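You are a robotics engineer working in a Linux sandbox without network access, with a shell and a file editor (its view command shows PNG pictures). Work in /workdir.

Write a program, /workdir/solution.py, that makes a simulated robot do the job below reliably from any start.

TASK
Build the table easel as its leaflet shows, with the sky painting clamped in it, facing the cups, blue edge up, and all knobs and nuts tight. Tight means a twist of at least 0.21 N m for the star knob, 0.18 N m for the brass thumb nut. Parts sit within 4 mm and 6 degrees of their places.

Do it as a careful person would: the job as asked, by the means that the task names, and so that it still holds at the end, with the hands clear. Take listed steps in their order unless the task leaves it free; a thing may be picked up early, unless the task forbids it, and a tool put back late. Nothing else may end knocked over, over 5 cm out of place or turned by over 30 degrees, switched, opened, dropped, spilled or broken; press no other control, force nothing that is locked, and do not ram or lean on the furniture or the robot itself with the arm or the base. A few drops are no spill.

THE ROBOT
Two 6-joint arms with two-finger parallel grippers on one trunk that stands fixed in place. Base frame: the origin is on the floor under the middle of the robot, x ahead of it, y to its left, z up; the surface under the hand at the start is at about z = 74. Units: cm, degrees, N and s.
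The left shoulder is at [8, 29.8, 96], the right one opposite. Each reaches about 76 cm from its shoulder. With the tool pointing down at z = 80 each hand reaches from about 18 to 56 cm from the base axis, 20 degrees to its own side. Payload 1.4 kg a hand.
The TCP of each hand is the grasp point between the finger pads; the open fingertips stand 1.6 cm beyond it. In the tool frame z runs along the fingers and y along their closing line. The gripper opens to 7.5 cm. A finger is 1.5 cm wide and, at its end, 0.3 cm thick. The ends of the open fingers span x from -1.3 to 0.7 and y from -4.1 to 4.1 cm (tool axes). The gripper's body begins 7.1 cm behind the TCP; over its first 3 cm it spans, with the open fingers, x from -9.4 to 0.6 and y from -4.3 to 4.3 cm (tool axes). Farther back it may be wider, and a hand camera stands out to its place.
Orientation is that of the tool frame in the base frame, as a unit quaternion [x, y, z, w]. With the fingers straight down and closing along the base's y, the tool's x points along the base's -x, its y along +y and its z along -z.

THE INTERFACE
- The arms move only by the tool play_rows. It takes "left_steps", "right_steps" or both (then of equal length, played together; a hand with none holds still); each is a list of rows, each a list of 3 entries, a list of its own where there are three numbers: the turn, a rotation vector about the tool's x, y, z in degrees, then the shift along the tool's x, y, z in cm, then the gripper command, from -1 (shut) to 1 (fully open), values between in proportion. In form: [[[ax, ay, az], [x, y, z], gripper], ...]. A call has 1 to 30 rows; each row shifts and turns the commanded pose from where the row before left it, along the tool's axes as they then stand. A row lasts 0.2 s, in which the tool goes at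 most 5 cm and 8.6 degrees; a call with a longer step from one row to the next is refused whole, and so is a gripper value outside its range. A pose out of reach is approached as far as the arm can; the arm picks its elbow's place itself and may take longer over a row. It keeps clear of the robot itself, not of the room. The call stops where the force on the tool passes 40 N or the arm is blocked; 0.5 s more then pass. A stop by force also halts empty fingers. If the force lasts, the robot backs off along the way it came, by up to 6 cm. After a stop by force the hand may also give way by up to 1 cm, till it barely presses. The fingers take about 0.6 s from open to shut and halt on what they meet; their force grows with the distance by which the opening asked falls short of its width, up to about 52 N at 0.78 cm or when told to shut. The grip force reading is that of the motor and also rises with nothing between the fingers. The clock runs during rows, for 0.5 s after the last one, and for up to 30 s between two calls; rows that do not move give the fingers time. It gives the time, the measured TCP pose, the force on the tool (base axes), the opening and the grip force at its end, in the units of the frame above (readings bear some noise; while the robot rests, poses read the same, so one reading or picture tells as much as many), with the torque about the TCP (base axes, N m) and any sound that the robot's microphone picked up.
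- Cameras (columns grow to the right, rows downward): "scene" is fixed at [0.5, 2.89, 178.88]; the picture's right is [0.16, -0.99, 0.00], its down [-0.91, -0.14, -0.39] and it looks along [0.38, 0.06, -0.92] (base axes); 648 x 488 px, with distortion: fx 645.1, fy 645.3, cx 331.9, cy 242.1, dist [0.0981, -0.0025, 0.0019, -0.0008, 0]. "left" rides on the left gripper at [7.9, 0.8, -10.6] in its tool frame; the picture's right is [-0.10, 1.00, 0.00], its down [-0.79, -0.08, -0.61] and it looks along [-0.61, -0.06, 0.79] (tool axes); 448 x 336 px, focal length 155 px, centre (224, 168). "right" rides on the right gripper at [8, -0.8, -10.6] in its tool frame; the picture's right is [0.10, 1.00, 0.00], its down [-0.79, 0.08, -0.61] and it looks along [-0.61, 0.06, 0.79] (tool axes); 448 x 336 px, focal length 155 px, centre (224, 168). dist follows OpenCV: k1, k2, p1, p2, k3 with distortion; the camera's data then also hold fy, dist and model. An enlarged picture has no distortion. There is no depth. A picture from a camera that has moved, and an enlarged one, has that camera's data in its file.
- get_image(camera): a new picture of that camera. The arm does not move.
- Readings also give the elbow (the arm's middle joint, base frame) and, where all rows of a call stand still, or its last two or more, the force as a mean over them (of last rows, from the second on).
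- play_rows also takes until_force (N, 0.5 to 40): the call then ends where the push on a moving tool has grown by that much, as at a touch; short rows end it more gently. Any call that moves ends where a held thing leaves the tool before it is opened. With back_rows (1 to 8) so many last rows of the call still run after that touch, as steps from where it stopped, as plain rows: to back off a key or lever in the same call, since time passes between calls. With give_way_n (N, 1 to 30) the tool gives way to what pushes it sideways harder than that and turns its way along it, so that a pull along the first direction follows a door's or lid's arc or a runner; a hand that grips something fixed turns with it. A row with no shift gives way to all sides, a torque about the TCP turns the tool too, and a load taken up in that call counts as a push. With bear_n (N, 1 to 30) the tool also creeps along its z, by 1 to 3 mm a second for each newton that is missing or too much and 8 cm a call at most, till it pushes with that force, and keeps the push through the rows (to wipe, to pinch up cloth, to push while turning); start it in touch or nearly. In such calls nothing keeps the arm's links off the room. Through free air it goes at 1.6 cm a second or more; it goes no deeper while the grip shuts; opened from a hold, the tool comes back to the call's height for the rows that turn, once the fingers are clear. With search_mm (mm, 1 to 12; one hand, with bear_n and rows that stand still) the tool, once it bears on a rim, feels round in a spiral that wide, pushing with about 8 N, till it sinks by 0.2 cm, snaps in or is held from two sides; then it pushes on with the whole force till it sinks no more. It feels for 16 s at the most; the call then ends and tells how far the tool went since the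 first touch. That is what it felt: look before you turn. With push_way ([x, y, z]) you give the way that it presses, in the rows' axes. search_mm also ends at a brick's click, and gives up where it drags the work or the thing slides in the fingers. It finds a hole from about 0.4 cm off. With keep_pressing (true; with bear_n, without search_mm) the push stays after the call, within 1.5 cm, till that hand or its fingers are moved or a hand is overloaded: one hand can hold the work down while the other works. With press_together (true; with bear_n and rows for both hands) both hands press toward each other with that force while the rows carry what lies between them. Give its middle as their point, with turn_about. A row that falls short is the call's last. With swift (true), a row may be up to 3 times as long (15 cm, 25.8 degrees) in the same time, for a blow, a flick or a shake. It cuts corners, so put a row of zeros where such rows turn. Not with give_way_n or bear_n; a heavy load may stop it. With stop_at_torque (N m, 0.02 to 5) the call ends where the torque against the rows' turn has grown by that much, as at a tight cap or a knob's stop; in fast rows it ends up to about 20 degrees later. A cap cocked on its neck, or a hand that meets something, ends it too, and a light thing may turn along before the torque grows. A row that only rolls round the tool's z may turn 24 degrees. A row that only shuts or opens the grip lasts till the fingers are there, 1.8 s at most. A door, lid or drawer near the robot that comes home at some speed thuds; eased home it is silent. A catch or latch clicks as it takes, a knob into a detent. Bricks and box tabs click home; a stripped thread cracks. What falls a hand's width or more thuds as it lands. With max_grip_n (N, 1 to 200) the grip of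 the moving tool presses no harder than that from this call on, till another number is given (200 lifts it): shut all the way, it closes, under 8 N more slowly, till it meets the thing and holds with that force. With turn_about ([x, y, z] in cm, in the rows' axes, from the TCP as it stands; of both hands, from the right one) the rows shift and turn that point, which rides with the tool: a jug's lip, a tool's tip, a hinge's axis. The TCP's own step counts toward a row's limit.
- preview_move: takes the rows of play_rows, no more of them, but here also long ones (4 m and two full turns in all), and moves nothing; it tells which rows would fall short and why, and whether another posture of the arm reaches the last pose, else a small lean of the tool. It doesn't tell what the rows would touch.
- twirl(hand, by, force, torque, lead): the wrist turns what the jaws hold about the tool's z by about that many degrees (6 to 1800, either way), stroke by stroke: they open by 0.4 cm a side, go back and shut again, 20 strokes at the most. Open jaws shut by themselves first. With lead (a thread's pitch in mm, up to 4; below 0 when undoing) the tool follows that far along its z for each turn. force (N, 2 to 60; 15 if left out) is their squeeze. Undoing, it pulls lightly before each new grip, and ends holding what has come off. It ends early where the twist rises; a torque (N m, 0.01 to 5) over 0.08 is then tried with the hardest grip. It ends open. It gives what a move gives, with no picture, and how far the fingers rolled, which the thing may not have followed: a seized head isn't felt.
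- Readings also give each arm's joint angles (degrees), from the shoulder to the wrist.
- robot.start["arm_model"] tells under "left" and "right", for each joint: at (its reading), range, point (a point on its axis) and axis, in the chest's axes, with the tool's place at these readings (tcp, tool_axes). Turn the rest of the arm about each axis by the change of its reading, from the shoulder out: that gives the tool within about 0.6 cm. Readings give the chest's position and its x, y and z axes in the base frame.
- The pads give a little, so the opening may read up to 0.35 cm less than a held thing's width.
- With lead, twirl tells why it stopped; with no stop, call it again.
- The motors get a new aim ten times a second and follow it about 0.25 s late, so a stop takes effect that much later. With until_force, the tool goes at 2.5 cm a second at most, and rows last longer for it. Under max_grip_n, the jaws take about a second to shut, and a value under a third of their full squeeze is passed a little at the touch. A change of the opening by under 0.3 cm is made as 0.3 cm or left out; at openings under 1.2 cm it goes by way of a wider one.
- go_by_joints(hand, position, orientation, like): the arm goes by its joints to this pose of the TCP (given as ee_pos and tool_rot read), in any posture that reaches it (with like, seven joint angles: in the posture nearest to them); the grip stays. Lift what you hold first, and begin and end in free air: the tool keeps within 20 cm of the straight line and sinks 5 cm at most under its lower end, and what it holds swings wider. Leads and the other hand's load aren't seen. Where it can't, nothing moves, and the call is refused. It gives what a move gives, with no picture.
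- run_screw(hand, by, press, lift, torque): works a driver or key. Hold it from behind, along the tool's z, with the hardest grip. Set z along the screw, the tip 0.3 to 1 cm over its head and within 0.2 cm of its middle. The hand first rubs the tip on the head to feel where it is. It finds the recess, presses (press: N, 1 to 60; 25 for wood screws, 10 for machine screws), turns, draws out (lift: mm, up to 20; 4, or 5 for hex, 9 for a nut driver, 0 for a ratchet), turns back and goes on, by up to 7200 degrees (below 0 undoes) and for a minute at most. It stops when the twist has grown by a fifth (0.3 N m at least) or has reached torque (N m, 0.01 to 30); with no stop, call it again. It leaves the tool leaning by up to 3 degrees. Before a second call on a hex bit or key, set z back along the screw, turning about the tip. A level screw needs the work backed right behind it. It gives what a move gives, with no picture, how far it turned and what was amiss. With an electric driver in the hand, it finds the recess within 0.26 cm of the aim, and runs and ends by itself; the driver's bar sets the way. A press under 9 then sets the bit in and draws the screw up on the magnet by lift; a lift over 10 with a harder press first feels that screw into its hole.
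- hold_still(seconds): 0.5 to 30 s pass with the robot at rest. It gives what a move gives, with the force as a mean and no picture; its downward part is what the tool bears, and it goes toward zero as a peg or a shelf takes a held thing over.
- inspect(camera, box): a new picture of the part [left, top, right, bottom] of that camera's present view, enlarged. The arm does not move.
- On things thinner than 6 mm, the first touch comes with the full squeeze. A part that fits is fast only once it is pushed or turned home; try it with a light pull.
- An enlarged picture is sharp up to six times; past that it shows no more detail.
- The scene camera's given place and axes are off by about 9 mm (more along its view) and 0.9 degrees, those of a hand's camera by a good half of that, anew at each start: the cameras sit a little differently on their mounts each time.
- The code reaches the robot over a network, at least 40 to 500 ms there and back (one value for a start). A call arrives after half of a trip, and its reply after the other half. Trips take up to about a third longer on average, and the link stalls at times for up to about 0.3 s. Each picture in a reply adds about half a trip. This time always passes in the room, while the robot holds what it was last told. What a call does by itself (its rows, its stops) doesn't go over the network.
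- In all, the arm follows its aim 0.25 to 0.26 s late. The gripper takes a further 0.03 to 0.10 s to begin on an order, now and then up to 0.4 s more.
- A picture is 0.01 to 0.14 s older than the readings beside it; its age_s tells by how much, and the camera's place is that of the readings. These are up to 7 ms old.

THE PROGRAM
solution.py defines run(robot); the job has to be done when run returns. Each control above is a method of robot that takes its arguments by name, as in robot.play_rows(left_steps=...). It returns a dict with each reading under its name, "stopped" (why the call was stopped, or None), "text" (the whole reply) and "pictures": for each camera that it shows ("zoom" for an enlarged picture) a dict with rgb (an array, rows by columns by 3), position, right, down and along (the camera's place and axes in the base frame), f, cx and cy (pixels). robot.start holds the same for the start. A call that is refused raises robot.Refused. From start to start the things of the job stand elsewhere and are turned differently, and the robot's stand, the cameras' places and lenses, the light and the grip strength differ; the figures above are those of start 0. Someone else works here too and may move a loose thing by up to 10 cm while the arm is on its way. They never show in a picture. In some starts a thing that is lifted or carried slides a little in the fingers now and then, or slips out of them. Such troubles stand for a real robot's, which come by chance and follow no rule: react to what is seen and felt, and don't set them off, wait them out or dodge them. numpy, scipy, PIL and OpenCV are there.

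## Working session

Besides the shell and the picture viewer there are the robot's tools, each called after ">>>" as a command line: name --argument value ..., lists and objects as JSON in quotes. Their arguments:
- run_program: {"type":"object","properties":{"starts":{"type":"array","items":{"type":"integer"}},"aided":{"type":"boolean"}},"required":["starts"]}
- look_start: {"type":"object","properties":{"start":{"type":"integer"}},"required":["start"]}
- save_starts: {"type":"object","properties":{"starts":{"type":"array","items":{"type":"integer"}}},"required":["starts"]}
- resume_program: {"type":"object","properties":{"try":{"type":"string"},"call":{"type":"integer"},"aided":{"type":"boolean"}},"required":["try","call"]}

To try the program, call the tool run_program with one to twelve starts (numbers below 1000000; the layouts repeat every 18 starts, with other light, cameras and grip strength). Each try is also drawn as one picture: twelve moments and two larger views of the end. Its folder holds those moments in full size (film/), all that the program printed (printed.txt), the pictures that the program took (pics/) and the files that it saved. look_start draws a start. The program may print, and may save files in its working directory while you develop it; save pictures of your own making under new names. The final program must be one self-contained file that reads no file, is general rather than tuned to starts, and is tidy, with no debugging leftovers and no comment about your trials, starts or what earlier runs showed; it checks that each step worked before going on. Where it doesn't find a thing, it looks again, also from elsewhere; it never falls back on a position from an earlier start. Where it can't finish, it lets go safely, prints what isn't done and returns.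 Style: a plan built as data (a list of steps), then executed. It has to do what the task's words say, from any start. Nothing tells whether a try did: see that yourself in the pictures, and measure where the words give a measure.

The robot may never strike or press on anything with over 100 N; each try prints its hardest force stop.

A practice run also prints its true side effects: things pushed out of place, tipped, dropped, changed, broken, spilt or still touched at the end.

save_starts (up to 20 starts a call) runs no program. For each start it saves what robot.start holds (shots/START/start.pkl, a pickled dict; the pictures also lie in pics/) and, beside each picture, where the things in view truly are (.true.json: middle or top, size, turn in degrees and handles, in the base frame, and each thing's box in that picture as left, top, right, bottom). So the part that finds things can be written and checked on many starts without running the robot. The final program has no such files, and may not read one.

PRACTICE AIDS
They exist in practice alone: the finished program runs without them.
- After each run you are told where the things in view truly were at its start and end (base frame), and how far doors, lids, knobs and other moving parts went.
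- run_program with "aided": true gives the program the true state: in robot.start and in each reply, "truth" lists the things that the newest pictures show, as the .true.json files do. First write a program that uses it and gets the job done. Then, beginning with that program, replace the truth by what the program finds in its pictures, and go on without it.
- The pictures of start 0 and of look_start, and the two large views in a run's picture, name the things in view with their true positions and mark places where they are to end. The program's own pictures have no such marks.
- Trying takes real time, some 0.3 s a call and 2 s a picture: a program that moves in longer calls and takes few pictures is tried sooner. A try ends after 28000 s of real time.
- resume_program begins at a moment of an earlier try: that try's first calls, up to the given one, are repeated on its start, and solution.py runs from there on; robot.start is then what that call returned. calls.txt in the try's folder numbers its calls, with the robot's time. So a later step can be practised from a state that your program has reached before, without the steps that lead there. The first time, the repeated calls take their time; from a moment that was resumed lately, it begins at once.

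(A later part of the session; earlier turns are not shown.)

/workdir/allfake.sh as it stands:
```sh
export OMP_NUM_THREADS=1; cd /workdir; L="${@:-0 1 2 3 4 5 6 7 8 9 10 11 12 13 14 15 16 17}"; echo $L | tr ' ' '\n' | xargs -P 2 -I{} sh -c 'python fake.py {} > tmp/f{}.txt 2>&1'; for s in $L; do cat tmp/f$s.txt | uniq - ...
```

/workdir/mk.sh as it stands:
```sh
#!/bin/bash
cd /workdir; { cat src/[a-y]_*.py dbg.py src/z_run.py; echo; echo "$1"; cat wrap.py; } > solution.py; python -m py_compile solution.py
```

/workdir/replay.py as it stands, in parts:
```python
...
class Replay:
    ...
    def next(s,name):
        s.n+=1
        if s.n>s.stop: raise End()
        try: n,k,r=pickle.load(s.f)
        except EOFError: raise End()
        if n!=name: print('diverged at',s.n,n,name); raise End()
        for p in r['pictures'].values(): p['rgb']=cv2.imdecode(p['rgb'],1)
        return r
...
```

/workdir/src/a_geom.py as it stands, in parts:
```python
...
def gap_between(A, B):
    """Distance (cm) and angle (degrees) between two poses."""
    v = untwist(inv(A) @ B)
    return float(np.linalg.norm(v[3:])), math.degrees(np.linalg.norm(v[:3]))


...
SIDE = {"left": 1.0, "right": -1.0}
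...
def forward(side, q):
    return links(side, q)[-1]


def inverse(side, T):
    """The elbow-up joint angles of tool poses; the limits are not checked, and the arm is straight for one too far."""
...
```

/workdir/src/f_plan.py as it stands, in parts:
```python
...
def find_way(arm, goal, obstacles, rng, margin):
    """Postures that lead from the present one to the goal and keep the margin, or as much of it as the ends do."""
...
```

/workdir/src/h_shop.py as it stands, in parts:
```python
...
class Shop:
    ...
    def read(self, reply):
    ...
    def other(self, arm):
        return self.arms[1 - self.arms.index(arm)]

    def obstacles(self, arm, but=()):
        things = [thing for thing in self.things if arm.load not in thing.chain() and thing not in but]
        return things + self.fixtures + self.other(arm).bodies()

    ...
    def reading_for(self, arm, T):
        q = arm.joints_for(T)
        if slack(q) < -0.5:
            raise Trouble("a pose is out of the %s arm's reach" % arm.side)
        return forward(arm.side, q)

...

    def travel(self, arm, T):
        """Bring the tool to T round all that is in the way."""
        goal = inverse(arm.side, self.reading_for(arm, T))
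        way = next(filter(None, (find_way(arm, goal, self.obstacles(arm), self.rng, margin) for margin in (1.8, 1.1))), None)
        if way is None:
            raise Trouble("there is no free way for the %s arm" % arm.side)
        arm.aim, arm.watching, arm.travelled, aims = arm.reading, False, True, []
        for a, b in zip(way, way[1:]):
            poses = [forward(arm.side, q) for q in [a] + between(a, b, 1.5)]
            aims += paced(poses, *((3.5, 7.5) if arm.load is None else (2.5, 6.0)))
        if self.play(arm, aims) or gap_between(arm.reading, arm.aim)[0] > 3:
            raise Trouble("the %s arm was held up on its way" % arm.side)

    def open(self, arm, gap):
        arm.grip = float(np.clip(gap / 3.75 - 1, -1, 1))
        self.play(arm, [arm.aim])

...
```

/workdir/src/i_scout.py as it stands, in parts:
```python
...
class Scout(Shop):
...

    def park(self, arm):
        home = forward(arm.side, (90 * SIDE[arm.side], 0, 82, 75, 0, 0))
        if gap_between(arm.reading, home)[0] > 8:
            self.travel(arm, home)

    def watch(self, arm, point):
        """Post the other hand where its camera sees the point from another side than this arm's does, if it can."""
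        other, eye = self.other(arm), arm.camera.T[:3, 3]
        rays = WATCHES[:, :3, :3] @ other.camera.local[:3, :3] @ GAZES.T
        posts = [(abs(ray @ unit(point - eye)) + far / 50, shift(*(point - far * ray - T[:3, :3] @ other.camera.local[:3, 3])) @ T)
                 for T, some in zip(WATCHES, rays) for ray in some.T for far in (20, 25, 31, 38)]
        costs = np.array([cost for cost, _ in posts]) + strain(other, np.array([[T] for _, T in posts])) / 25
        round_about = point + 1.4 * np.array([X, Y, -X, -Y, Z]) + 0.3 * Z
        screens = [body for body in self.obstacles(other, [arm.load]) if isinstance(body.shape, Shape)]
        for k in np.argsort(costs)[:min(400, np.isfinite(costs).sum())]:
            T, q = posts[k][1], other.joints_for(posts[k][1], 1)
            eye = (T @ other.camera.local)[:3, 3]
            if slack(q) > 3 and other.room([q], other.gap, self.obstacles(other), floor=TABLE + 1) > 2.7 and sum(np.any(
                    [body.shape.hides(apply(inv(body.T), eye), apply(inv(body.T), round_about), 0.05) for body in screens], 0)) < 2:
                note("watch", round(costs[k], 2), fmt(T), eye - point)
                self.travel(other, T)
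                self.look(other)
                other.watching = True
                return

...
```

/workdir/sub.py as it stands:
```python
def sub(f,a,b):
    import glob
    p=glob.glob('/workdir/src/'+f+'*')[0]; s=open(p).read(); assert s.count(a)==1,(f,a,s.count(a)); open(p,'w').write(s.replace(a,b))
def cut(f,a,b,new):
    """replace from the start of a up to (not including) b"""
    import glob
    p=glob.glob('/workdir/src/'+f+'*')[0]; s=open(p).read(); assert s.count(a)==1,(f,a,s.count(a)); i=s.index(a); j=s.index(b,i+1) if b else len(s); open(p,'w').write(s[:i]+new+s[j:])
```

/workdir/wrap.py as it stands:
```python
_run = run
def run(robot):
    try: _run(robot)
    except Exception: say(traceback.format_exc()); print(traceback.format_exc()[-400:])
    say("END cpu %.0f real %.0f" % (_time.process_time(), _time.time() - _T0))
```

```bash
cd /workdir && grep -v "study\|align" tmp/fake7/log.txt | cut -c1-150 | awk '/STEP 12/{p=1} p' | grep -v "seen\|down" | head -40; cat src/f_plan.py
```

```text
 632 #231 STEP 12 mount right peg cpu 57
 632 #231 choose peg 4.6 right 0
 639 #232   play l 30  [ 39.17  49.   105.87] F [-0.5, 0.3, 0.4] M [-0.03, 0.03, 0.0] gap 2.6 
 642 #233   play l 12  [  6.    60.77 107.91] F [-0.5, 0.3, 0.4] M [-0.03, 0.03, 0.0] gap 2.6 
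 643 #234   play r 1  [  6.   -60.77 107.91] F [-0.9, 0.0, -1.2] M [-0.01, -0.01, -0.01] gap 2.8 
 650 #235   play r 30  [ 60.84 -22.48 107.82] F [-0.9, 0.0, -1.2] M [-0.01, -0.01, -0.01] gap 2.8 
 653 #236   play r 13  [48.08  6.73 82.94] F [-0.9, 0.0, -1.2] M [-0.01, -0.01, -0.01] gap 2.8 
 657 #237   play r 14  [48.08  6.73 80.64] F [-0.9, 0.0, -1.2] M [-0.01, -0.01, -0.01] gap 2.8 
 660 #238   play r 15  [48.08  6.73 78.44] F [-0.9, 0.0, -1.2] M [-0.01, -0.01, -0.01] gap 2.8 
 661 #239   play r 1 {'max_grip_n': 200} [48.08  6.73 78.44] F [-0.9, 0.0, -1.2] M [-0.01, -0.01, -0.01] gap 1.4 
 664 #240   play r 7  [48.08  6.73 82.94] F [-0.9, 0.0, -1.2] M [-0.01, -0.01, -0.01] gap 1.4 
 664 #240 lifted [-0.  0.  0.] [0. 0. 0.]
 670 #241   play r 30  [44.96 11.02 85.91] F [-0.9, 0.0, -1.2] M [-0.01, -0.01, -0.01] gap 1.4 
 672 #242   play r 5  [37.08 14.38 81.64] F [-0.9, 0.0, -1.2] M [-0.01, -0.01, -0.01] gap 1.4 
 672 #242 watch 0.66 [44.68  4.39 89.26] [-154.3  -63.9  -34.2] [  5.78 -12.2   21.04]
 679 #243   play l 30  [ 43.53  13.75 110.63] F [-0.5, 0.3, 0.4] M [-0.03, 0.03, 0.0] gap 2.6 
 682 #244   play l 9  [44.68  4.39 89.26] F [-0.5, 0.3, 0.4] M [-0.03, 0.03, 0.0] gap 2.6 
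 684 #245   play r 10  [37.73 14.92 81.64] F [-0.9, 0.0, -1.2] M [-0.01, -0.01, -0.01] gap 1.4 
 690 #246   play r 26  [38.61 15.66 81.64] F [-0.9, 0.0, -1.2] M [-0.01, -0.01, -0.01] gap 1.4 
 690 #246 entry [0. 0.] 1.8 1.7999077129921484 [0.  0.  1.8] [ 0. -0.  0.]
 696 #247   play r 24  [39.61 16.5  81.64] F [-0.9, 0.0, -1.2] M [-0.01, -0.01, -0.01] gap 1.4 
 702 #248   play r 24  [40.14 16.95 81.64] F [-0.9, 0.0, -1.2] M [-0.01, -0.01, -0.01] gap 1.4 
 703 #249   play r 1  [40.14 16.95 81.64] F [-0.9, 0.0, -1.2] M [-0.01, -0.01, -0.01] gap 2.7 
 705 #250   play r 7  [38.61 15.66 85.1 ] F [-0.9, 0.0, -1.2] M [-0.01, -0.01, -0.01] gap 2.7 
 705 #250 seated right peg [ 0.  -0.  -0.2] [0. 0. 0.] 1.0 []
 705 #250 STEP 13 mount left peg cpu 60
 705 #250 choose peg 4.7 left 0
 705 #250 TROUBLE mount there is no free way for the right arm
 705 #250 choose peg 7.2 left 0
 705 #250 TROUBLE mount there is no free way for the right arm
 705 #250 choose peg 7.4 left 7
 705 #250 TROUBLE mount there is no free way for the right arm
 705 #250 choose peg 9.3 left 2
 705 #250 TROUBLE mount there is no free way for the right arm
 705 #250 choose peg 9.9 left 7
 705 #250 TROUBLE mount there is no free way for the right arm
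 705 #250 choose peg 11.8 left 2
 705 #250 TROUBLE mount there is no free way for the right arm
 705 #250 choose peg 14.7 left 0
 705 #250 TROUBLE mount there is no free way for the right arm


# ---------------------------------------------------------------- finding a way for an arm

JOINT_PACE = np.array([1.0, 1.0, 0.8, 0.5, 0.45, 0.3])


def between(a, b, step=3.0):
    n = max(1, math.ceil(np.abs((b - a) * JOINT_PACE).max() / step))
    return [a + (b - a) * (k + 1) / n for k in range(n)]


def line_of(A, B, cm=1.5, degrees=5.0):
    """Poses on the straight way from A to B, without A."""
    far, angle = gap_between(A, B)
    n = max(1, math.ceil(far / cm), math.ceil(angle / degrees))
    return [blend(A, B, (k + 1) / n) for k in range(n)]


def find_way(arm, goal, obstacles, rng, margin):
    """Postures that lead from the present one to the goal and keep the margin, or as much of it as the ends do."""
    start, gap = arm.q, max(arm.gap, 3.75 * (1 + arm.grip) if arm.load is None else 0)
    load = np.zeros((0, 3)) if arm.load is None else apply(arm.load.local, arm.load.shape.cloud(1.0))
    ends = [(q, arm.room([q], gap, obstacles, load) - 0.25) for q in (start, goal)]

    def free(a, b):
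        qs = between(a, b)
        needs = np.array([min([margin] + [room + 0.07 * max(0, np.abs((q - end) * JOINT_PACE).max() - 2) for end, room in ends])
                          for q in qs]).round(1)
        for need in np.unique(needs)[::-1]:
            some = [q for q, n in zip(qs, needs) if n == need]
            if any(arm.room(some[k::3], gap, obstacles, load) < need for k in range(min(3, len(some)))):
                return False
        return True

    def shortened(way):
        short = [way[0]]
        while len(way) > 1:
            k = next((k for k in range(len(way) - 1, 1, -1) if free(way[0], way[k])), 1)
            way = way[k:]
            short.append(way[0])
        return short

    def eased(q):
        """Postures that raise the hand or draw it back, and from which the way to q is free."""
        T = forward(arm.side, q)
        plain = [shift(z=h) @ T for h in (4, 9, 16)] + [shift(z=h) @ T @ shift(z=-6) for h in (0, 6)]
        for ways in (plain, [shift(*rng.uniform((-6, -6, 0), (6, 6, 12))) @ T for _ in range(25)]):
            found = [p for p in inverse(arm.side, np.array(ways)) if slack(p) > 2 and free(q, p)]
            if found:
                break
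        return found[:5]

    if free(start, goal):
        return [start, goal]
    trees = [[[q]] + [[q, p] for p in eased(q)] for q in (start, goal)]
    pairs = sorted(itertools.product(*trees), key=lambda pair: pair[0][-1][1] + pair[0][-1][2] + pair[1][-1][1] + pair[1][-1][2])
    for a, b in pairs[:6]:
        if free(a[-1], b[-1]):
            return shortened(a + b[::-1])
    for trial in range(300):
        wide = min(1.0, 0.3 + trial / 100)
        q = start + (goal - start) * rng.random() + rng.normal(size=6) * wide * (35, 30, 30, 35, 35, 40) - (0, 12, 12, 0, 0, 0)
        q = np.clip(q, LIMITS[:, 0] + 4, LIMITS[:, 1] - 4)
        if slack(q) < 3 or arm.room([q], gap, obstacles, load) < margin:
            continue
        joined = []
        for tree in trees:
            near = sorted(tree, key=lambda way: np.linalg.norm((way[-1] - q) * JOINT_PACE))[:2]
            way = next((way + [q] for way in near if free(way[-1], q)), None)
            if way:
                tree.append(way)
                joined.append(way)
        if len(joined) == 2:
            return shortened(joined[0] + joined[1][-2::-1])
    return None
```

```bash
cd /workdir && cat > ed7.py <<'E'
exec(open('sub.py').read())
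cut('i_','    def park(self, arm):','    def watch(','''    def park(self, arm, first=True):
        """Take an arm out of the way; the other one goes before it if it has to."""
        home = forward(arm.side, (90 * SIDE[arm.side], 0, 82, 75, 0, 0))
        if gap_between(arm.reading, home)[0] > 8:
            if first and self.way_to(arm, home) is None:
                self.park(self.other(arm), False)
            self.travel(arm, home)

''')
sub('h_','''    def travel(self, arm, T):
        """Bring the tool to T round all that is in the way."""
        goal = inverse(arm.side, self.reading_for(arm, T))
        way = next(filter(None, (find_way(arm, goal, self.obstacles(arm), self.rng, margin) for margin in (1.8, 1.1))), None)
''','''    def way_to(self, arm, T):
        goal = inverse(arm.side, self.reading_for(arm, T))
        return next(filter(None, (find_way(arm, goal, self.obstacles(arm), self.rng, margin) for margin in (1.8, 1.1))), None)

    def travel(self, arm, T, way=None):
        """Bring the tool to T round all that is in the way."""
        way = way or self.way_to(arm, T)
''')
sub('i_','''            if first and self.way_to(arm, home) is None:
                self.park(self.other(arm), False)
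            self.travel(arm, home)
''','''            way = self.way_to(arm, home)
            if way is None and first:
                self.park(self.other(arm), False)
            self.travel(arm, home, way)
''')
E
python ed7.py; ./mk.sh; time K='TROUBLE|Error|File|LIMIT' N=14 ./allfake.sh 7 2
```

```text
done
== 7 80s sim 1463 pics 359 calls 534

done
== 2 36s sim 1276 pics 339 calls 477

real	1m20.344s
user	1m54.874s
sys	0m0.344s
```

>>> run_program --starts '[92,94,96,100]' --aided true

```text
start 92: the program ran to its end; ended at 2332 s after 1191 calls; force stops 0; side effects: none; picture: runs/039_start92/film.png
truly, at the start (base frame, cm): easel base middle [44.5, 22.2, 77.5], turned -91.0 degrees; foot beam middle [26.3, 21.4, 75.8], turned -94.0 degrees; easel upright middle [40.3, 38.5, 74.9], turned -94.0 degrees; ledge peg middle [57.5, 7.1, 76.4], turned 39.0 degrees; dipper cup middle [25.8, -13.2, 75.7], turned 82.0 degrees; easel upright middle [41.9, 44.4, 74.9], turned -90.0 degrees; ledge peg middle [51.3, 2.8, 76.4], turned -161.0 degrees; dipper cup middle [35.4, -10.2, 75.7], turned -131.0 degrees; canvas ledge middle [37.3, 52.0, 76.0], turned -9.0 degrees; sky painting middle [53.1, -9.9, 81.3], turned -89.0 degrees; top clamp middle [43.2, -2.8, 75.1], turned -89.0 degrees; head rail middle [27.4, 0.0, 74.6], turned -103.0 degrees; star knob middle [33.9, -0.5, 74.7], turned -124.0 degrees; brass thumb nut middle [33.7, 9.2, 74.7], turned 99.0 degrees; star knob middle [64.1, 9.0, 74.7], turned -125.0 degrees; brass thumb nut middle [55.6, 17.4, 74.7], turned -173.0 degrees
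truly, at the end (base frame, cm): easel base middle [38.0, 21.7, 77.5], turned -51.0 degrees; foot beam middle [40.8, 24.1, 77.8], turned -51.0 degrees; easel upright middle [43.9, 20.2, 89.1], turned -51.0 degrees; ledge peg middle [37.0, 27.4, 81.2], turned -37.0 degrees; dipper cup middle [39.4, 13.7, 76.7], turned -163.0 degrees; easel upright middle [37.5, 27.9, 89.1], turned -50.0 degrees; ledge peg middle [43.3, 19.7, 81.2], turned 132.0 degrees; dipper cup middle [30.5, 24.6, 76.7], turned -123.0 degrees; canvas ledge middle [39.9, 23.3, 83.8], turned -51.0 degrees; sky painting middle [39.1, 22.6, 90.5], turned -51.0 degrees; top clamp middle [39.9, 23.4, 97.5], turned -51.0 degrees; head rail middle [40.6, 23.9, 100.4], turned -51.0 degrees; star knob middle [34.5, 31.8, 80.3], turned 10.0 degrees; brass thumb nut middle [37.5, 27.8, 101.7], turned 104.0 degrees; star knob middle [47.2, 16.3, 80.3], turned -84.0 degrees; brass thumb nut middle [43.8, 20.1, 101.7], turned -142.0 degrees
done

start 94: the program ran to its end; ended at 2830 s after 1427 calls; force stops 1, the hardest at 40 N; side effects: none; picture: runs/039_start94/film.png
truly, at the start (base frame, cm): easel base middle [39.1, 7.6, 77.5], turned -91.0 degrees; foot beam middle [21.8, 4.6, 75.8], turned -89.0 degrees; easel upright middle [34.6, 23.4, 74.9], turned -90.0 degrees; ledge peg middle [58.9, 28.8, 76.4], turned 20.0 degrees; dipper cup middle [24.5, -35.3, 75.7], turned 3.0 degrees; easel upright middle [38.5, 29.0, 74.9], turned -98.0 degrees; ledge peg middle [27.3, 15.0, 76.4], turned -2.0 degrees; dipper cup middle [44.5, -25.1, 75.7], turned -1.0 degrees; canvas ledge middle [36.7, 38.2, 76.0], turned 11.0 degrees; sky painting middle [54.4, -23.8, 81.3], turned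 -59.0 degrees; top clamp middle [37.9, -12.8, 75.1], turned -1.0 degrees; head rail middle [28.8, 2.9, 74.6], turned 88.0 degrees; star knob middle [36.2, -35.1, 74.7], turned 32.0 degrees; brass thumb nut middle [49.0, -8.9, 74.7], turned -91.0 degrees; star knob middle [55.4, -0.8, 74.7], turned 16.0 degrees; brass thumb nut middle [55.8, 21.9, 74.7], turned 21.0 degrees
truly, at the end (base frame, cm): easel base middle [40.2, 5.5, 77.5], turned -51.0 degrees; foot beam middle [43.1, 7.8, 77.8], turned -51.0 degrees; easel upright middle [40.0, 11.6, 89.1], turned -51.0 degrees; dipper cup middle [41.5, -2.4, 76.7], turned 129.0 degrees; easel upright middle [46.2, 3.8, 89.1], turned -51.0 degrees; dipper cup middle [32.8, 8.5, 76.7], turned 24.0 degrees; canvas ledge middle [42.2, 7.0, 83.8], turned -51.0 degrees; sky painting middle [41.5, 6.3, 90.5], turned -51.0 degrees; top clamp middle [42.2, 7.0, 97.5], turned -51.0 degrees; head rail middle [43.0, 7.6, 100.4], turned -51.0 degrees; brass thumb nut middle [46.1, 3.8, 101.7], turned -100.0 degrees; star knob middle [36.8, 15.6, 80.3], turned 74.0 degrees; brass thumb nut middle [39.9, 11.5, 101.7], turned -36.0 degrees; long stretcher bar middle [22.5, -74.0, 75.7], turned 90.0 degrees; short stretcher bar middle [30.5, -48.5, 75.7], turned -90.0 degrees; short stretcher bar middle [30.5, -41.5, 75.7], turned 90.0 degrees
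done

start 96: the program ran to its end; ended at 1604 s after 751 calls; force stops 0; side effects: none; picture: runs/039_start96/film.png
truly, at the start (base frame, cm): easel base middle [39.9, 11.4, 77.5], turned -89.0 degrees; foot beam middle [22.5, 9.7, 75.8], turned -88.0 degrees; easel upright middle [37.3, 28.6, 74.9], turned -91.0 degrees; ledge peg middle [25.4, 24.9, 76.4], turned -160.0 degrees; dipper cup middle [29.6, -8.6, 75.7], turned 128.0 degrees; easel upright middle [36.6, 34.1, 74.9], turned -91.0 degrees; ledge peg middle [62.1, 13.6, 76.4], turned -77.0 degrees; dipper cup middle [39.2, -26.2, 75.7], turned 37.0 degrees; canvas ledge middle [42.9, 40.7, 76.0], turned -176.0 degrees; sky painting middle [46.4, -17.2, 81.3], turned -87.0 degrees; top clamp middle [59.1, -4.1, 75.1], turned -88.0 degrees; head rail middle [23.2, -12.5, 74.6], turned -95.0 degrees; star knob middle [51.5, 3.2, 74.7], turned 88.0 degrees; brass thumb nut middle [57.4, 14.1, 74.7], turned -124.0 degrees; star knob middle [28.6, 1.7, 74.7], turned -105.0 degrees; brass thumb nut middle [36.6, -16.6, 74.7], turned 77.0 degrees
truly, at the end (base frame, cm): easel base middle [35.8, 8.1, 77.5], turned -53.0 degrees; foot beam middle [38.8, 10.4, 77.8], turned -53.0 degrees; easel upright middle [35.7, 14.4, 89.1], turned -53.0 degrees; dipper cup middle [29.6, -8.6, 75.7], turned 128.0 degrees; easel upright middle [41.7, 6.4, 89.1], turned -53.0 degrees; dipper cup middle [39.2, -26.2, 75.7], turned 37.0 degrees; canvas ledge middle [37.9, 9.7, 83.8], turned -53.0 degrees; sky painting middle [37.2, 9.0, 90.5], turned -53.0 degrees; top clamp middle [59.1, -4.1, 75.1], turned -88.0 degrees; head rail middle [23.2, -12.5, 74.6], turned -95.0 degrees; star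 knob middle [44.8, 2.4, 80.3], turned 94.0 degrees; brass thumb nut middle [57.4, 14.1, 74.7], turned -124.0 degrees; brass thumb nut middle [36.6, -16.6, 74.7], turned 77.0 degrees; canvas holder middle [46.3, -17.2, 75.5], turned -86.0 degrees; peg block middle [51.5, 18.5, 74.9], turned -90.0 degrees; short stretcher bar middle [30.5, -36.5, 75.7], turned 90.0 degrees
Not done: ('mount', 'top clamp') no hand can bring the clamp to its seat

start 100: the program ran to its end; ended at 647 s after 362 calls; force stops 0; side effects: none; picture: runs/039_start100/film.png
truly, at the start (base frame, cm): easel base middle [38.5, 2.7, 77.5], turned 92.0 degrees; foot beam middle [22.7, 5.9, 75.8], turned -100.0 degrees; easel upright middle [38.3, 22.1, 74.9], turned -84.0 degrees; ledge peg middle [37.3, 42.3, 76.4], turned 21.0 degrees; dipper cup middle [25.3, -28.6, 75.7], turned -157.0 degrees; easel upright middle [36.3, 27.9, 74.9], turned -89.0 degrees; ledge peg middle [57.6, 12.7, 76.4], turned -80.0 degrees; dipper cup middle [35.1, -32.1, 75.7], turned -5.0 degrees; canvas ledge middle [30.5, 35.3, 76.0], turned 2.0 degrees; sky painting middle [52.5, -23.7, 81.3], turned -53.0 degrees; top clamp middle [38.9, -19.9, 75.1], turned -76.0 degrees; head rail middle [23.1, -16.4, 74.6], turned -97.0 degrees; star knob middle [29.2, -14.6, 74.7], turned -88.0 degrees; brass thumb nut middle [50.2, -5.3, 74.7], turned -151.0 degrees; star knob middle [52.6, 0.5, 74.7], turned -137.0 degrees; brass thumb nut middle [55.8, 24.4, 74.7], turned 86.0 degrees
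truly, at the end (base frame, cm): easel base middle [38.0, 2.7, 77.5], turned 91.0 degrees; foot beam middle [34.3, 2.6, 77.8], turned -90.0 degrees; easel upright middle [38.3, 22.1, 74.9], turned -84.0 degrees; ledge peg middle [37.3, 42.3, 76.4], turned 21.0 degrees; dipper cup middle [25.3, -28.6, 75.7], turned -157.0 degrees; easel upright middle [36.3, 27.9, 74.9], turned -89.0 degrees; ledge peg middle [57.6, 12.7, 76.4], turned -80.0 degrees; dipper cup middle [35.1, -32.1, 75.7], turned -5.0 degrees; canvas ledge middle [30.5, 35.3, 76.0], turned 2.0 degrees; sky painting middle [52.5, -23.7, 81.3], turned -53.0 degrees; top clamp middle [38.9, -19.9, 75.1], turned -76.0 degrees; head rail middle [23.1, -16.4, 74.6], turned -97.0 degrees; star knob middle [34.4, -7.4, 80.3], turned -149.0 degrees; brass thumb nut middle [50.2, -5.3, 74.7], turned -151.0 degrees; star knob middle [41.8, 9.7, 75.7], turned -38.0 degrees; brass thumb nut middle [55.8, 24.4, 74.7], turned 86.0 degrees
Not done: ('tighten', 'right knob') the fingers did not close on the knob
```

```bash
cd /workdir; cat lg.sh; for s in 92 94; do echo == $s; grep -v "play\|study\|align\|find \|turned\|seen\| down\|place \|watch" runs/039_start$s/log.txt | cut -c1-170; done
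```

```text
#!/bin/bash
# lg.sh [run] [pattern to drop] : the log of a run, without plays and studies
d=$(ls -d /workdir/runs/${1:-*}* | tail -1); grep -vE "  (${2:-play|study})" $d/log.txt | cut -c1-${W:-200}
== 92
   0 #0 STEP 0 survey  cpu 0 real 0
  76 #30 STEP 1 mount foot beam cpu 57 real 134
  76 #30 choose beam 0.8 left 0
 128 #40 lifted [-0.02  0.01 -0.03] [-0.   0.   0.1]
 147 #49 entry [0. 0.] 4.2 4.1425447471620895 [-0.02 -0.03  4.14] [-0.1 -0.   0. ]
 159 #60 seated foot beam [-0.09 -0.01  0.03] [-0.   0.1  0.2] 0.9394673123486683 [([44.5, 22.2, 77.5], -91.0, 0), ([48.3, 22.2, 77.8], -91.0, 0)]
 159 #60 STEP 2 mount left knob cpu 60 real 178
 159 #60 choose knob 0.4 left 0
 178 #72 lifted [ 0.02 -0.01  0.06] [ 0.  -0.5  0. ]
 224 #97 entry [0. 0.] 0.44999999999999996 1.2597114393580848 [-0.13 -0.14  1.26] [-0.6  0.3  0.1]
 244 #112 entry [0. 0.] 0.44999999999999996 0.6668969668509985 [ 0.07 -0.07  0.67] [-0.3 -0.3  0.1]
 249 #120 seated left knob [ 0.04 -0.02  0.76] [-0.9 -0.2 -0. ] 0.8745247148288974 [([44.6, 22.2, 77.5], -91.0, 0), ([48.6, 32.2, 81.1], -4.0, 0), ([64.1, 9.0, 74.7], -12
 249 #120 STEP 3 tighten left knob cpu 66 real 270
 249 #120 stroke left [0.1 0.  1.8] [  0. 180.   0.] 535.0 365.0
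 457 #216 tight left knob [([44.6, 22.7, 77.5], -92.0, 0), ([48.7, 32.5, 80.3], -32.0, 0), ([64.1, 9.0, 74.7], -125.0, 0)]
 460 #217 STEP 4 mount right knob cpu 71 real 421
 460 #217 choose knob 5.5 left 3
 482 #230 lifted [ 0.11  0.02 -0.09] [ 0.7 -0.2  0. ]
 516 #251 entry [0. 0.] 0.44999999999999996 0.6771985477690945 [ 0.08 -0.03  0.68] [-0.  -0.4  0.1]
 521 #259 seated right knob [0.   0.03 0.8 ] [-0.1  0.7 -0. ] 0.8021978021978022 [([44.6, 22.7, 77.5], -92.0, 0), ([48.7, 32.5, 80.3], -32.0, 0), ([47.9, 12.5, 81.1], -96
 521 #259 STEP 5 tighten right knob cpu 75 real 475
 521 #259 stroke left [0.1 0.  1.8] [  0. 180.   0.] 515.0 345.0
 724 #352 tight right knob [([44.6, 22.4, 77.5], -92.0, 0), ([48.7, 32.2, 80.3], -32.0, 0), ([47.9, 12.2, 80.3], -126.0, 0)]
 727 #353 STEP 6 gather  cpu 80 real 622
 727 #353 STEP 7 face_easel  cpu 81 real 623
 727 #353 shift base left 0 [38. 22. 74.] [  0.   0. -50.]
 769 #364 lifted [ 0.06  0.02 -0.11] [-0.1 -0.  -0. ]
 785 #372 STEP 8 gather  cpu 98 real 673
 785 #372 STEP 9 lay_ready  cpu 99 real 673
 785 #372 STEP 10 mount right upright cpu 104 real 678
 785 #372 choose upright 2.3 left 1
 810 #382 lifted [-0.04 -0.04  0.01] [-0.   0.2  0.2]
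 841 #398 entry [-0.11 -0.08] 2.8 2.754417141785922 [0.03 0.   2.75] [-0.2  0.   0.2]
 852 #409 seated right upright [-0.04  0.02 -0.  ] [ 0.2 -0.1 -0.5] 0.9405940594059405 [([37.6, 21.8, 77.5], -50.0, 0), ([43.6, 20.4, 89.1], -50.0, 0), ([41.9, 44.4, 74.9
 852 #410 hole (np.float64(0.9411764705882353), 17)
 852 #410 STEP 11 mount left upright cpu 108 real 731
 852 #410 choose upright 6.2 left 2
 883 #422 lifted [-0.04 -0.06  0.07] [-0.3  0.2  0.2]
 914 #438 entry [-0.1 -0.1] 2.8 3.5288679305787127 [0.33 0.43 3.53] [ 1.4 -1.5  1.3]
 946 #456 entry [-0.1 -0.1] 2.8 2.878634860463265 [0.06 0.08 2.88] [ 0.2 -0.2  0.3]
 958 #467 seated left upright [-0.08  0.01 -0.  ] [ 0.3 -0.2 -0.5] 0.9428571428571428 [([37.6, 21.8, 77.5], -50.0, 0), ([43.6, 20.4, 89.1], -50.0, 0), ([37.2, 28.1, 89.1]
 958 #468 hole (np.float64(0.9411764705882353), 17)
 958 #468 STEP 12 mount right peg cpu 115 real 810
 958 #468 choose peg 3.9 right 0
1000 #485 lifted [ 0.04 -0.02  0.17] [-0.3 -0.7 -0. ]
1037 #499 entry [0. 0.] 1.8 1.7191312200175413 [ 0.08 -0.02  1.72] [-0.2  0.2  0.1]
1057 #515 seated right peg [ 0.02  0.   -0.  ] [ 0.1 -0.4  0. ] 0.8263888888888888 [([37.7, 21.8, 77.5], -50.0, 0), ([57.5, 7.1, 76.4], 39.0, 0), ([43.1, 19.9, 81.2], 132
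1057 #515 STEP 13 mount left peg cpu 123 real 885
1057 #515 choose peg 9.3 left 7
1094 #532 lifted [-0.24  0.01 -0.02] [0.  0.4 0. ]
1122 #543 entry [0. 0.] 1.8 1.8167802145287417 [ 0.01 -0.04  1.82] [ 0.2  0.4 -0.1]
1142 #559 seated left peg [ 0.01 -0.04  0.03] [-0.6  0.2  0. ] 0.8655913978494624 [([37.7, 21.9, 77.5], -51.0, 0), ([36.7, 27.7, 81.2], -42.0, 91), ([43.1, 20.0, 81.2], 1
1142 #559 STEP 14 mount ledge cpu 130 real 953
1142 #559 choose ledge 2.3 left 2
1170 #569 lifted [ 0.13 -0.05  0.18] [-0.  -0.8 -0.4]
1195 #581 entry [0. 0.] 16.7 16.67523384139851 [ 0.07 -0.08 16.68] [-0.3 -0.   0.1]
1233 #605 seated ledge [-0.08 -0.01 -0.02] [ 1.7 -0.2 -0.5] 0.8582089552238806 [([37.9, 21.7, 77.5], -51.0, 0), ([39.8, 23.4, 83.9], -51.0, 2)]
1233 #605 STEP 15 mount painting cpu 138 real 1040
1233 #605 choose painting 4.5 left 13
1257 #616 lifted [0.01 0.06 0.24] [ 0.2 -0.3  0.1]
1288 #630 entry [0. 0.] 1.0 0.9688901550041891 [0.05 0.07 0.97] [ 0. -0. -0.]
1296 #639 seated painting [ 0.07  0.05 -0.18] [ 2.5  0.  -0.5] 0.8324022346368715 [([37.9, 21.7, 77.5], -51.0, 0), ([39.2, 22.7, 90.5], -51.0, 2)]
1296 #639 STEP 16 mount top clamp cpu 145 real 1100
1296 #639 choose clamp 3.0 left 14
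1333 #653 lifted [0.06 0.03 0.15] [ 0.  -0.2 -0.3]
1367 #668 entry [0. 0.] 1.8000000000000007 1.7634067190230525 [-0.09 -0.02  1.76] [-0.1  0.   0.1]
1378 #678 seated top clamp [-0.01 -0.07 -0.13] [-1.8 -0.2 -0.2] 0.9692307692307692 [([37.9, 21.7, 77.5], -51.0, 0), ([39.9, 23.3, 97.5], -51.0, 2)]
1378 #678 STEP 17 mount head rail cpu 152 real 1164
1378 #678 choose rail 2.6 left 2
1406 #690 lifted [0.03 0.02 0.  ] [ 0.2 -0.6 -0.1]
1439 #705 entry [0. 0.] 1.5999999999999985 1.6093395095449807 [ 0.1  -0.06  1.61] [-0.1  0.2 -0.1]
1450 #715 seated head rail [ 0.14  0.02 -0.06] [ 0.6 -0.3 -0.1] 0.9821428571428571 [([37.9, 21.7, 77.5], -51.0, 0), ([40.7, 23.8, 100.4], -51.0, 1)]
1450 #715 STEP 18 mount left nut cpu 158 real 1218
1450 #715 choose nut 0.6 left 1
1473 #728 lifted [-0.02 -0.    0.1 ] [-0.2 -1.6 -0. ]
1503 #744 entry [0. 0.] 0.5999999999999986 1.2384940151500388 [0.69 0.12 1.24] [ 0.3 -2.1  0. ]
1519 #757 entry [0. 0.] 0.5999999999999986 1.2687731816582897 [0.68 0.17 1.27] [ 0.4 -2.2  0. ]
1546 #774 entry [-0.   -0.11] 0.5999999999999986 1.2784909292670932 [0.76 0.17 1.28] [ 0.2 -2.2 -0.1]
1579 #793 entry [0.   0.11] 0.5999999999999986 1.258650847579716 [0.68 0.17 1.26] [ 0.2 -2.1  0.1]
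1591 #803 seek base 0.5018115942028986 0.8822463768115942
1610 #811 entry [ 0.1  -0.06] 0.5999999999999986 1.2728581814679814 [0.67 0.13 1.27] [ 0.2 -2.   0.1]
1622 #821 seek base 0.4500601684717208 0.8683729433272395
1647 #831 entry [-0.1   0.05] 0.5999999999999986 1.291293622108455 [0.76 0.1  1.29] [ 0.3 -2.1 -0.1]
1671 #847 entry [-0.1  -0.06] 0.5999999999999986 0.7546722752100692 [-0.07  0.03  0.75] [-0.  -0.5 -0.1]
1676 #855 seated left nut [ 0.   -0.01  0.7 ] [ 0.2 -0.6  0. ] 0.967948717948718 [([37.9, 21.7, 77.5], -51.0, 0), ([37.4, 27.8, 102.3], 126.0, 1), ([55.6, 17.4, 74.7], -1
1676 #855 STEP 19 tighten left nut cpu 187 real 1469
1676 #855 stroke left [-0.32  0.    1.97] [  0. 145.   0.] 470.0 340.0
1881 #958 tight left nut [([37.9, 21.7, 77.5], -51.0, 0), ([37.5, 27.9, 101.7], 105.0, 0), ([55.6, 17.4, 74.7], -173.0, 0)]
1884 #959 STEP 20 mount right nut cpu 195 real 1681
1884 #959 choose nut 2.2 left 0
1912 #974 lifted [ 0.01 -0.   -0.06] [-0. -1. -0.]
1937 #988 entry [0. 0.] 0.5999999999999986 0.6590389173549198 [-0.12  0.03  0.66] [0.1 0.1 0.1]
1943 #996 seated right nut [-0.19  0.05  0.73] [ 0.2 -0.3 -0. ] 0.9430379746835443 [([37.9, 21.7, 77.5], -51.0, 0), ([37.4, 27.9, 101.7], 104.0, 0), ([43.8, 20.1, 102.3],
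1943 #996 STEP 21 tighten right nut cpu 202 real 1731
1943 #996 stroke left [-0.42  0.    1.89] [  0. 135.   0.] 460.0 330.0
2150 #1100 tight right nut [([37.9, 21.7, 77.5], -51.0, 0), ([37.6, 27.9, 101.7], 105.0, 0), ([43.9, 20.2, 101.7], -142.0, 0)]
2152 #1101 STEP 22 mount left cup cpu 211 real 1967
2152 #1101 choose cup 1.3 right 1
2188 #1117 lifted [-0.11 -0.01 -0.  ] [-0.6  0.1  0. ]
2210 #1129 entry [0. 0.] 0.19999999999999996 0.20279962658815975 [ 0.04 -0.01  0.2 ] [ 0.  -0.3  0.1]
2220 #1141 seated left cup [-0.07  0.05 -0.04] [ 0.3  3.  -0. ] 0.7741935483870968 [([38.0, 21.7, 77.5], -51.0, 0), ([25.8, -13.2, 75.7], 82.0, 0), ([30.5, 24.6, 76.7], -
2220 #1141 STEP 23 mount right cup cpu 219 real 2035
2220 #1141 choose cup 1.9 left 1
2264 #1156 lifted [-0.07  0.    0.09] [ 0.1 -0.3 -0. ]
2304 #1176 entry [0. 0.] 0.19999999999999996 0.3963155947640189 [0.29 0.12 0.4 ] [ 0.1 -0.9  0.2]
2314 #1188 seated right cup [ 0.04 -0.    0.02] [ 0.3  1.2 -0. ] 0.8284313725490197 [([38.0, 21.7, 77.5], -51.0, 0), ([39.4, 13.7, 76.7], -163.0, 0), ([30.5, 24.6, 76.7],
2314 #1188 STEP 24 stand_clear  cpu 229 real 2119
2332 #1191 END cpu 230 real 2127
== 94
   0 #0 STEP 0 survey  cpu 0 real 0
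  88 #30 STEP 1 mount foot beam cpu 70 real 142
  88 #30 choose beam 10.1 left 4
 140 #40 lifted [-0.01  0.33 -0.44] [ 0.6  0.5 -0.1]
 170 #55 entry [0. 0.] 4.2 4.222877598502123 [0.1  0.03 4.22] [ 0.2 -0.   0.2]
 185 #67 seated foot beam [ 0.12 -0.07 -0.03] [-0.3  0.1  0.1] 0.945054945054945 [([39.1, 7.6, 77.5], -91.0, 0), ([42.8, 7.5, 77.8], -90.0, 0)]
 185 #67 STEP 2 mount left knob cpu 74 real 203
 185 #67 choose knob 2.6 left 2
 217 #84 lifted [ 0.14 -0.01  0.07] [ 0.2  0.6 -0. ]
 242 #100 entry [0. 0.] 0.44999999999999996 0.6129944571534196 [0.14 0.03 0.61] [ 0.2 -0.2  0.2]
 247 #108 seated left knob [-0.01 -0.01  0.8 ] [-0.1  0.   0. ] 0.7256944444444444 [([39.1, 7.7, 77.5], -90.0, 0), ([36.2, -35.1, 74.7], 32.0, 0), ([42.9, 17.7, 81.1], 60
 247 #108 STEP 3 tighten left knob cpu 78 real 257
 247 #108 stroke left [0.1 0.  1.8] [  0. 180.   0.] 520.0 350.0
 470 #208 tight left knob [([39.5, 8.2, 77.5], -93.0, 0), ([36.2, -35.1, 74.7], 32.0, 0), ([43.7, 18.0, 80.3], 31.0, 0)]
 473 #209 STEP 4 mount right knob cpu 84 real 421
 473 #209 choose knob 0.8 right 1
 497 #222 lifted [0.07 0.07 0.04] [0.2 0.6 0. ]
 517 #233 entry [0. 0.] 0.44999999999999996 0.6506972082297722 [-0.02  0.07  0.65] [ 0.2 -0.2 -0.1]
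 522 #241 seated right knob [-0.03 -0.03  0.78] [-0.3 -0.4  0. ] 0.7711267605633803 [([39.5, 8.2, 77.5], -93.0, 0), ([42.8, -2.0, 81.1], 91.0, 0), ([43.7, 18.0, 80.3], 31
 522 #241 STEP 5 tighten right knob cpu 88 real 467
 522 #241 stroke right [0.1 0.  1.8] [  0. 180.   0.] 215.0 45.0
 736 #339 tight right knob [([39.8, 7.8, 77.5], -91.0, 0), ([43.3, -2.2, 80.3], 65.0, 0), ([43.8, 17.7, 80.3], 33.0, 0)]
 739 #340 STEP 6 gather  cpu 93 real 623
 739 #340 STEP 7 face_easel  cpu 94 real 624
 739 #340 shift clamp right 0 [ 39. -18.  74.] [ 0.  0. 15.]
 776 #343 seek clamp 0.04310344827586207 0.43109540636042404
 776 #343 TROUBLE face_easel the clamp is not where it was
 784 #350 again clamp 1.05 [ 30.8 -10.4  74. ] [ 0.   0.  -1.4] [ 37.5  -10.88  74.  ] [ 0.   0.  -2.1]
 784 #350 shift rail right 0 [ 36. -21.  74.] [ 0.  0. 15.]
 836 #361 lifted [-0.12  0.    0.03] [-0.   0.  -0.1]
 855 #370 shift base left 0 [40.  6. 74.] [  0.   0. -50.]
 886 #382 lifted [0.16 0.08 0.13] [ 0.5 -0.1 -0.2]
 906 #392 STEP 8 gather  cpu 160 real 772
 906 #392 STEP 9 lay_ready  cpu 161 real 773
 906 #392 relay peg inf 14.0
 906 #392 shift peg left 8 [21. -3. 74.] [  0.   0. 135.]
 932 #405 lifted [ 0.01 -0.12  0.16] [ 0.5 -0.2  0. ]
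 954 #418 relay ledge inf 2.2
 954 #418 shift ledge left 6 [45. 39. 74.] [  0.   0. -15.]
 985 #431 lifted [ 0.01  0.04 -0.05] [ 0.7 -0.2  0. ]
 997 #438 relay rail inf 1.8
 997 #438 shift rail right 0 [ 36. -24.  74.] [  0.   0. -60.]
1026 #450 lifted [0.11 0.01 0.03] [ 0.  -0.6 -0.2]
1042 #457 STEP 10 mount right upright cpu 171 real 853
1042 #457 choose upright 2.7 left 1
1072 #469 lifted [-0.01 -0.08  0.  ] [-0.3  0.   0.5]
1098 #484 entry [-0.13 -0.04] 2.8 2.9562083834205737 [ 0.15 -0.09  2.96] [-0.4 -0.3  0.5]
1111 #495 seated right upright [ 0.02 -0.01  0.01] [0.2 0.2 0.2] 0.7454545454545455 [([40.2, 5.5, 77.5], -51.0, 0), ([34.6, 23.4, 74.9], -90.0, 90), ([46.3, 3.9, 89.1], -
1111 #496 hole (np.float64(1.0), 17)
1111 #496 STEP 11 mount left upright cpu 176 real 910
1111 #496 choose upright 4.8 left 5
1131 #505 lifted [ 0.02 -0.06  0.02] [ 0.1 -0.2  0.6]
1156 #516 entry [-0.13 -0.05] 2.8 2.738615757284265 [0.12 0.04 2.74] [ 0.1 -0.2  0.3]
1169 #527 seated left upright [ 0.02 -0.02 -0.  ] [0.2 0.4 0. ] 0.8305084745762712 [([40.2, 5.5, 77.5], -51.0, 0), ([40.0, 11.6, 89.1], -51.0, 0), ([46.2, 3.9, 89.1], -51
1169 #528 hole (np.float64(0.7647058823529411), 17)
1169 #528 STEP 12 mount right peg cpu 182 real 960
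1169 #528 choose peg 1.4 right 0
1207 #544 lifted [-0.   -0.01 -0.07] [ 0.2 -0.   0. ]
1239 #560 entry [0. 0.] 1.8 1.8225240497561466 [0.06 0.12 1.82] [ 0.1  0.1 -0.3]
1260 #576 seated right peg [ 0.01  0.   -0.  ] [-0.4 -0.9  0. ] 0.8243243243243243 [([40.2, 5.5, 77.5], -51.0, 0), ([45.7, 3.4, 81.2], -53.0, 91), ([27.3, 15.0, 76.4], -2
1260 #576 STEP 13 mount left peg cpu 193 real 1032
1260 #576 choose peg 3.2 left 1
1294 #591 TROUBLE mount the peg is not where it was
1299 #598 again peg 0.96 [26.76 15.48 74.7 ] [-80.7 -47.3  47.3] [26.72 15.27 74.  ] [ 0.1 -0.  59.9]
1299 #598 touch peg left [22.31 15.58 76.48] [127.3 127.3   0. ] [[0.0, 0.0, 0.0], [6.8, 1.8, 0.0]]
1338 #617 again peg 0.95 [28.11 18.21 74.7 ] [-78.1 -53.2  53.2] [32.68 17.01 74.7 ] [-80.8 -47.   47. ]
1338 #617 touch peg left [23.12 19.88 76.48] [  90.  -155.9   -0. ] [[0.0, 0.0, 0.0], [7.0, 0.0, 0.0]]
1377 #636 again peg 0.58 [30.92 15.64 74.7 ] [-87.9 -22.9  22.9] [34.44 18.17 74.7 ] [-78.  -53.4  53.4]
1386 #638 again peg 0.66 [31.03 15.31 74.7 ] [-87.9 -23.   23. ] [34.44 18.17 74.7 ] [-78.  -53.4  53.4]
1391 #640 again peg 0.71 [31.08 15.24 74.7 ] [-87.8 -23.1  23.1] [34.44 18.17 74.7 ] [-78.  -53.4  53.4]
1396 #642 again peg 0.68 [31.03 15.31 74.7 ] [-87.9 -22.9  22.9] [34.44 18.17 74.7 ] [-78.  -53.4  53.4]
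1407 #645 again peg 0.68 [31.03 15.31 74.7 ] [-87.9 -22.9  22.9] [34.44 18.17 74.7 ] [-78.  -53.4  53.4]
1412 #647 again peg 0.71 [31.07 15.25 74.7 ] [-87.8 -23.   23. ] [34.44 18.17 74.7 ] [-78.  -53.4  53.4]
1416 #649 again peg 0.72 [31.06 15.27 74.7 ] [-87.8 -23.   23. ] [34.44 18.17 74.7 ] [-78.  -53.4  53.4]
1422 #651 again peg 0.74 [31.06 15.26 74.7 ] [-87.8 -23.   23. ] [34.44 18.17 74.7 ] [-78.  -53.4  53.4]
1429 #658 again peg 0.67 [31.09 15.24 74.7 ] [-87.8 -23.1  23.1] [34.44 18.17 74.7 ] [-78.  -53.4  53.4]
1429 #658 choose peg 9.3 left 1
1454 #668 TROUBLE mount the left hand was stopped
1454 #668 choose peg 10.9 left 9
1477 #683 lifted [ 0.   -0.1   0.21] [-0.4  0.2 -0. ]
1517 #702 entry [0. 0.] 1.8 1.9577708466276031 [0.03 0.07 1.96] [0.2 0.3 0.1]
1537 #718 seated left peg [-0.01  0.03  0.04] [ 0.3  0.2 -0. ] 0.8805031446540881 [([40.2, 5.5, 77.5], -51.0, 0), ([45.7, 3.4, 81.2], -53.0, 91), ([39.4, 11.2, 81.2], -51
1537 #718 STEP 14 mount ledge cpu 238 real 1237
1537 #718 choose ledge 2.0 left 2
1568 #730 lifted [ 0.07  0.04 -0.03] [-0.1  0.4  0.2]
1609 #749 entry [0. 0.] 16.7 16.55121250789813 [ 0.04 -0.02 16.55] [-0.2  0.2  0.3]
1646 #773 seated ledge [ 0.04 -0.01 -0.04] [ 0.9 -0.1  0.1] 0.9538461538461539 [([40.2, 5.5, 77.5], -51.0, 0), ([42.2, 7.0, 83.9], -51.0, 1)]
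1646 #773 STEP 15 mount painting cpu 246 real 1335
1646 #773 choose painting 3.1 left 13
1675 #786 lifted [0.06 0.01 0.08] [-0.3 -0.2  0.5]
1700 #798 entry [0. 0.] 1.0 0.9963501202153111 [0.09 0.07 1.  ] [-0.1 -0.1  0.2]
1709 #807 seated painting [0.03 0.04 0.19] [ 0.1 -0.  -0.2] 0.55 [([40.2, 5.5, 77.5], -51.0, 0), ([41.5, 6.3, 90.5], -52.0, 2)]
1709 #807 STEP 16 mount top clamp cpu 252 real 1388
1709 #807 choose clamp 2.8 left 14
1738 #819 lifted [-0.06 -0.01  0.06] [0.  0.1 0.2]
1771 #835 entry [0. 0.] 1.8000000000000007 1.7114174263436581 [ 0.06 -0.02  1.71] [-0.1  0.  -0. ]
1782 #845 seated top clamp [ 0.02 -0.05 -0.07] [-0.6 -0.1 -0.1] 0.9680851063829787 [([40.2, 5.5, 77.5], -51.0, 0), ([42.3, 6.9, 97.5], -51.0, 1)]
1782 #845 STEP 17 mount head rail cpu 258 real 1449
1782 #845 choose rail 1.3 left 3
1797 #851 seek rail 0.3140495867768595 0.9022556390977443
1812 #858 lifted [0.12 0.01 0.18] [ 0.  -1.2  0.1]
1835 #868 entry [0. 0.] 1.5999999999999985 1.5020506027640295 [ 0.07 -0.06  1.5 ] [-0.1  0.1  0.1]
1844 #877 seated head rail [ 0.04 -0.02  0.06] [ 0.5 -0.2 -0.2] 0.9694656488549618 [([40.2, 5.5, 77.5], -51.0, 0), ([43.1, 7.5, 100.4], -51.0, 1)]
1844 #877 STEP 18 mount left nut cpu 263 real 1495
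1844 #877 choose nut 0.7 left 1
1872 #892 lifted [-0.06  0.   -0.04] [-0.2 -1.   0. ]
1912 #912 entry [0. 0.] 0.5999999999999986 1.1829826104865333 [0.38 0.05 1.18] [ 0.6 -1.8 -0. ]
1939 #929 entry [0. 0.] 0.5999999999999986 0.6472152372873978 [-0.04  0.04  0.65] [0.1 0.2 0.2]
1944 #937 seated left nut [ 0.   -0.01  0.68] [-0.1 -0.5  0. ] 0.9552238805970149 [([40.2, 5.5, 77.5], -51.0, 0), ([49.0, -8.9, 74.7], -91.0, 0), ([39.9, 11.4, 102.3], -1
1944 #937 STEP 19 tighten left nut cpu 274 real 1584
1944 #937 stroke left [-0.32  0.    1.97] [  0. 145.   0.] 450.0 320.0
2161 #1046 tight left nut [([40.2, 5.5, 77.5], -51.0, 0), ([49.0, -8.9, 74.7], -91.0, 0), ([39.9, 11.6, 101.7], -36.0, 0)]
2164 #1047 STEP 20 mount right nut cpu 282 real 1803
2164 #1047 choose nut 1.1 right 2
2197 #1062 lifted [-0.11  0.02  0.08] [-0.1  0.6  0. ]
2224 #1078 entry [0. 0.] 0.5999999999999986 0.9076504968536625 [0.49 0.01 0.91] [ 0.1 -1.2 -0.1]
2258 #1098 entry [0. 0.] 0.5999999999999986 1.1032458440179909 [ 0.52 -0.    1.1 ] [-0.1 -1.4  0.2]
2278 #1113 entry [-0.   -0.11] 0.5999999999999986 1.2928897302637807 [ 0.55 -0.02  1.29] [-0.  -2.1  0. ]
2297 #1128 entry [0.   0.11] 0.5999999999999986 1.232427035386877 [ 0.43 -0.02  1.23] [ 0.  -2.  -0.2]
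2325 #1146 entry [ 0.1  -0.06] 0.5999999999999986 1.211020856175125 [ 0.59 -0.08  1.21] [ 0.  -1.8 -0. ]
2359 #1166 entry [-0.1   0.05] 0.5999999999999986 1.2670929295178013 [0.46 0.   1.27] [-0.1 -1.5 -0.1]
2390 #1185 entry [-0.1  -0.06] 0.5999999999999986 0.6419546454301042 [-0.05 -0.12  0.64] [-0.   0.1 -0.1]
2394 #1193 seated right nut [-0.04  0.01  0.64] [-0.2 -0.6 -0. ] 0.9547169811320754 [([40.2, 5.5, 77.5], -51.0, 0), ([46.1, 3.8, 102.3], -82.0, 1), ([39.8, 11.5, 101.7], 
2394 #1193 STEP 21 tighten right nut cpu 300 real 2084
2394 #1193 stroke left [-0.42  0.    1.89] [  0. 135.   0.] 430.0 320.0
2615 #1310 tight right nut [([40.2, 5.5, 77.5], -51.0, 0), ([46.2, 3.9, 101.7], -100.0, 0), ([40.0, 11.6, 101.7], -36.0, 0)]
2618 #1311 STEP 22 mount left cup cpu 308 real 2333
2618 #1311 choose cup 1.2 right 1
2647 #1325 lifted [-0.11  0.01  0.12] [-0.1  1.3  0. ]
2689 #1346 entry [0. 0.] 0.19999999999999996 0.12916041759045527 [-0.08 -0.01  0.13] [-0.1  0.2  0. ]
2689 #1349 seek cup 0.4782608695652174 0.9090909090909091
2719 #1364 entry [0. 0.] 0.19999999999999996 0.21540976967655467 [ 0.   -0.11  0.22] [-0.2  0.1 -0.2]
2729 #1376 seated left cup [0.1  0.03 0.09] [0.1 0.  0. ] 0.8884462151394422 [([40.2, 5.5, 77.5], -51.0, 0), ([24.5, -35.3, 75.7], 3.0, 0), ([32.8, 8.5, 76.7], 24.0, 0)]
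2729 #1376 STEP 23 mount right cup cpu 320 real 2437
2729 #1376 choose cup 3.7 right 1
2758 #1390 lifted [-0.05  0.03  0.02] [0.1 0.5 0. ]
2801 #1411 entry [0. 0.] 0.19999999999999996 0.1839599151914797 [ 0.02 -0.02  0.18] [-0.1  0.1  0. ]
2811 #1423 seated right cup [0.09 0.01 0.07] [-0.  -0.1  0. ] 0.7723214285714286 [([40.2, 5.5, 77.5], -51.0, 0), ([41.5, -2.4, 76.7], 129.0, 0), ([32.8, 8.5, 76.7], 24.0,
2811 #1423 STEP 24 stand_clear  cpu 329 real 2498
2830 #1427 END cpu 329 real 2504
```

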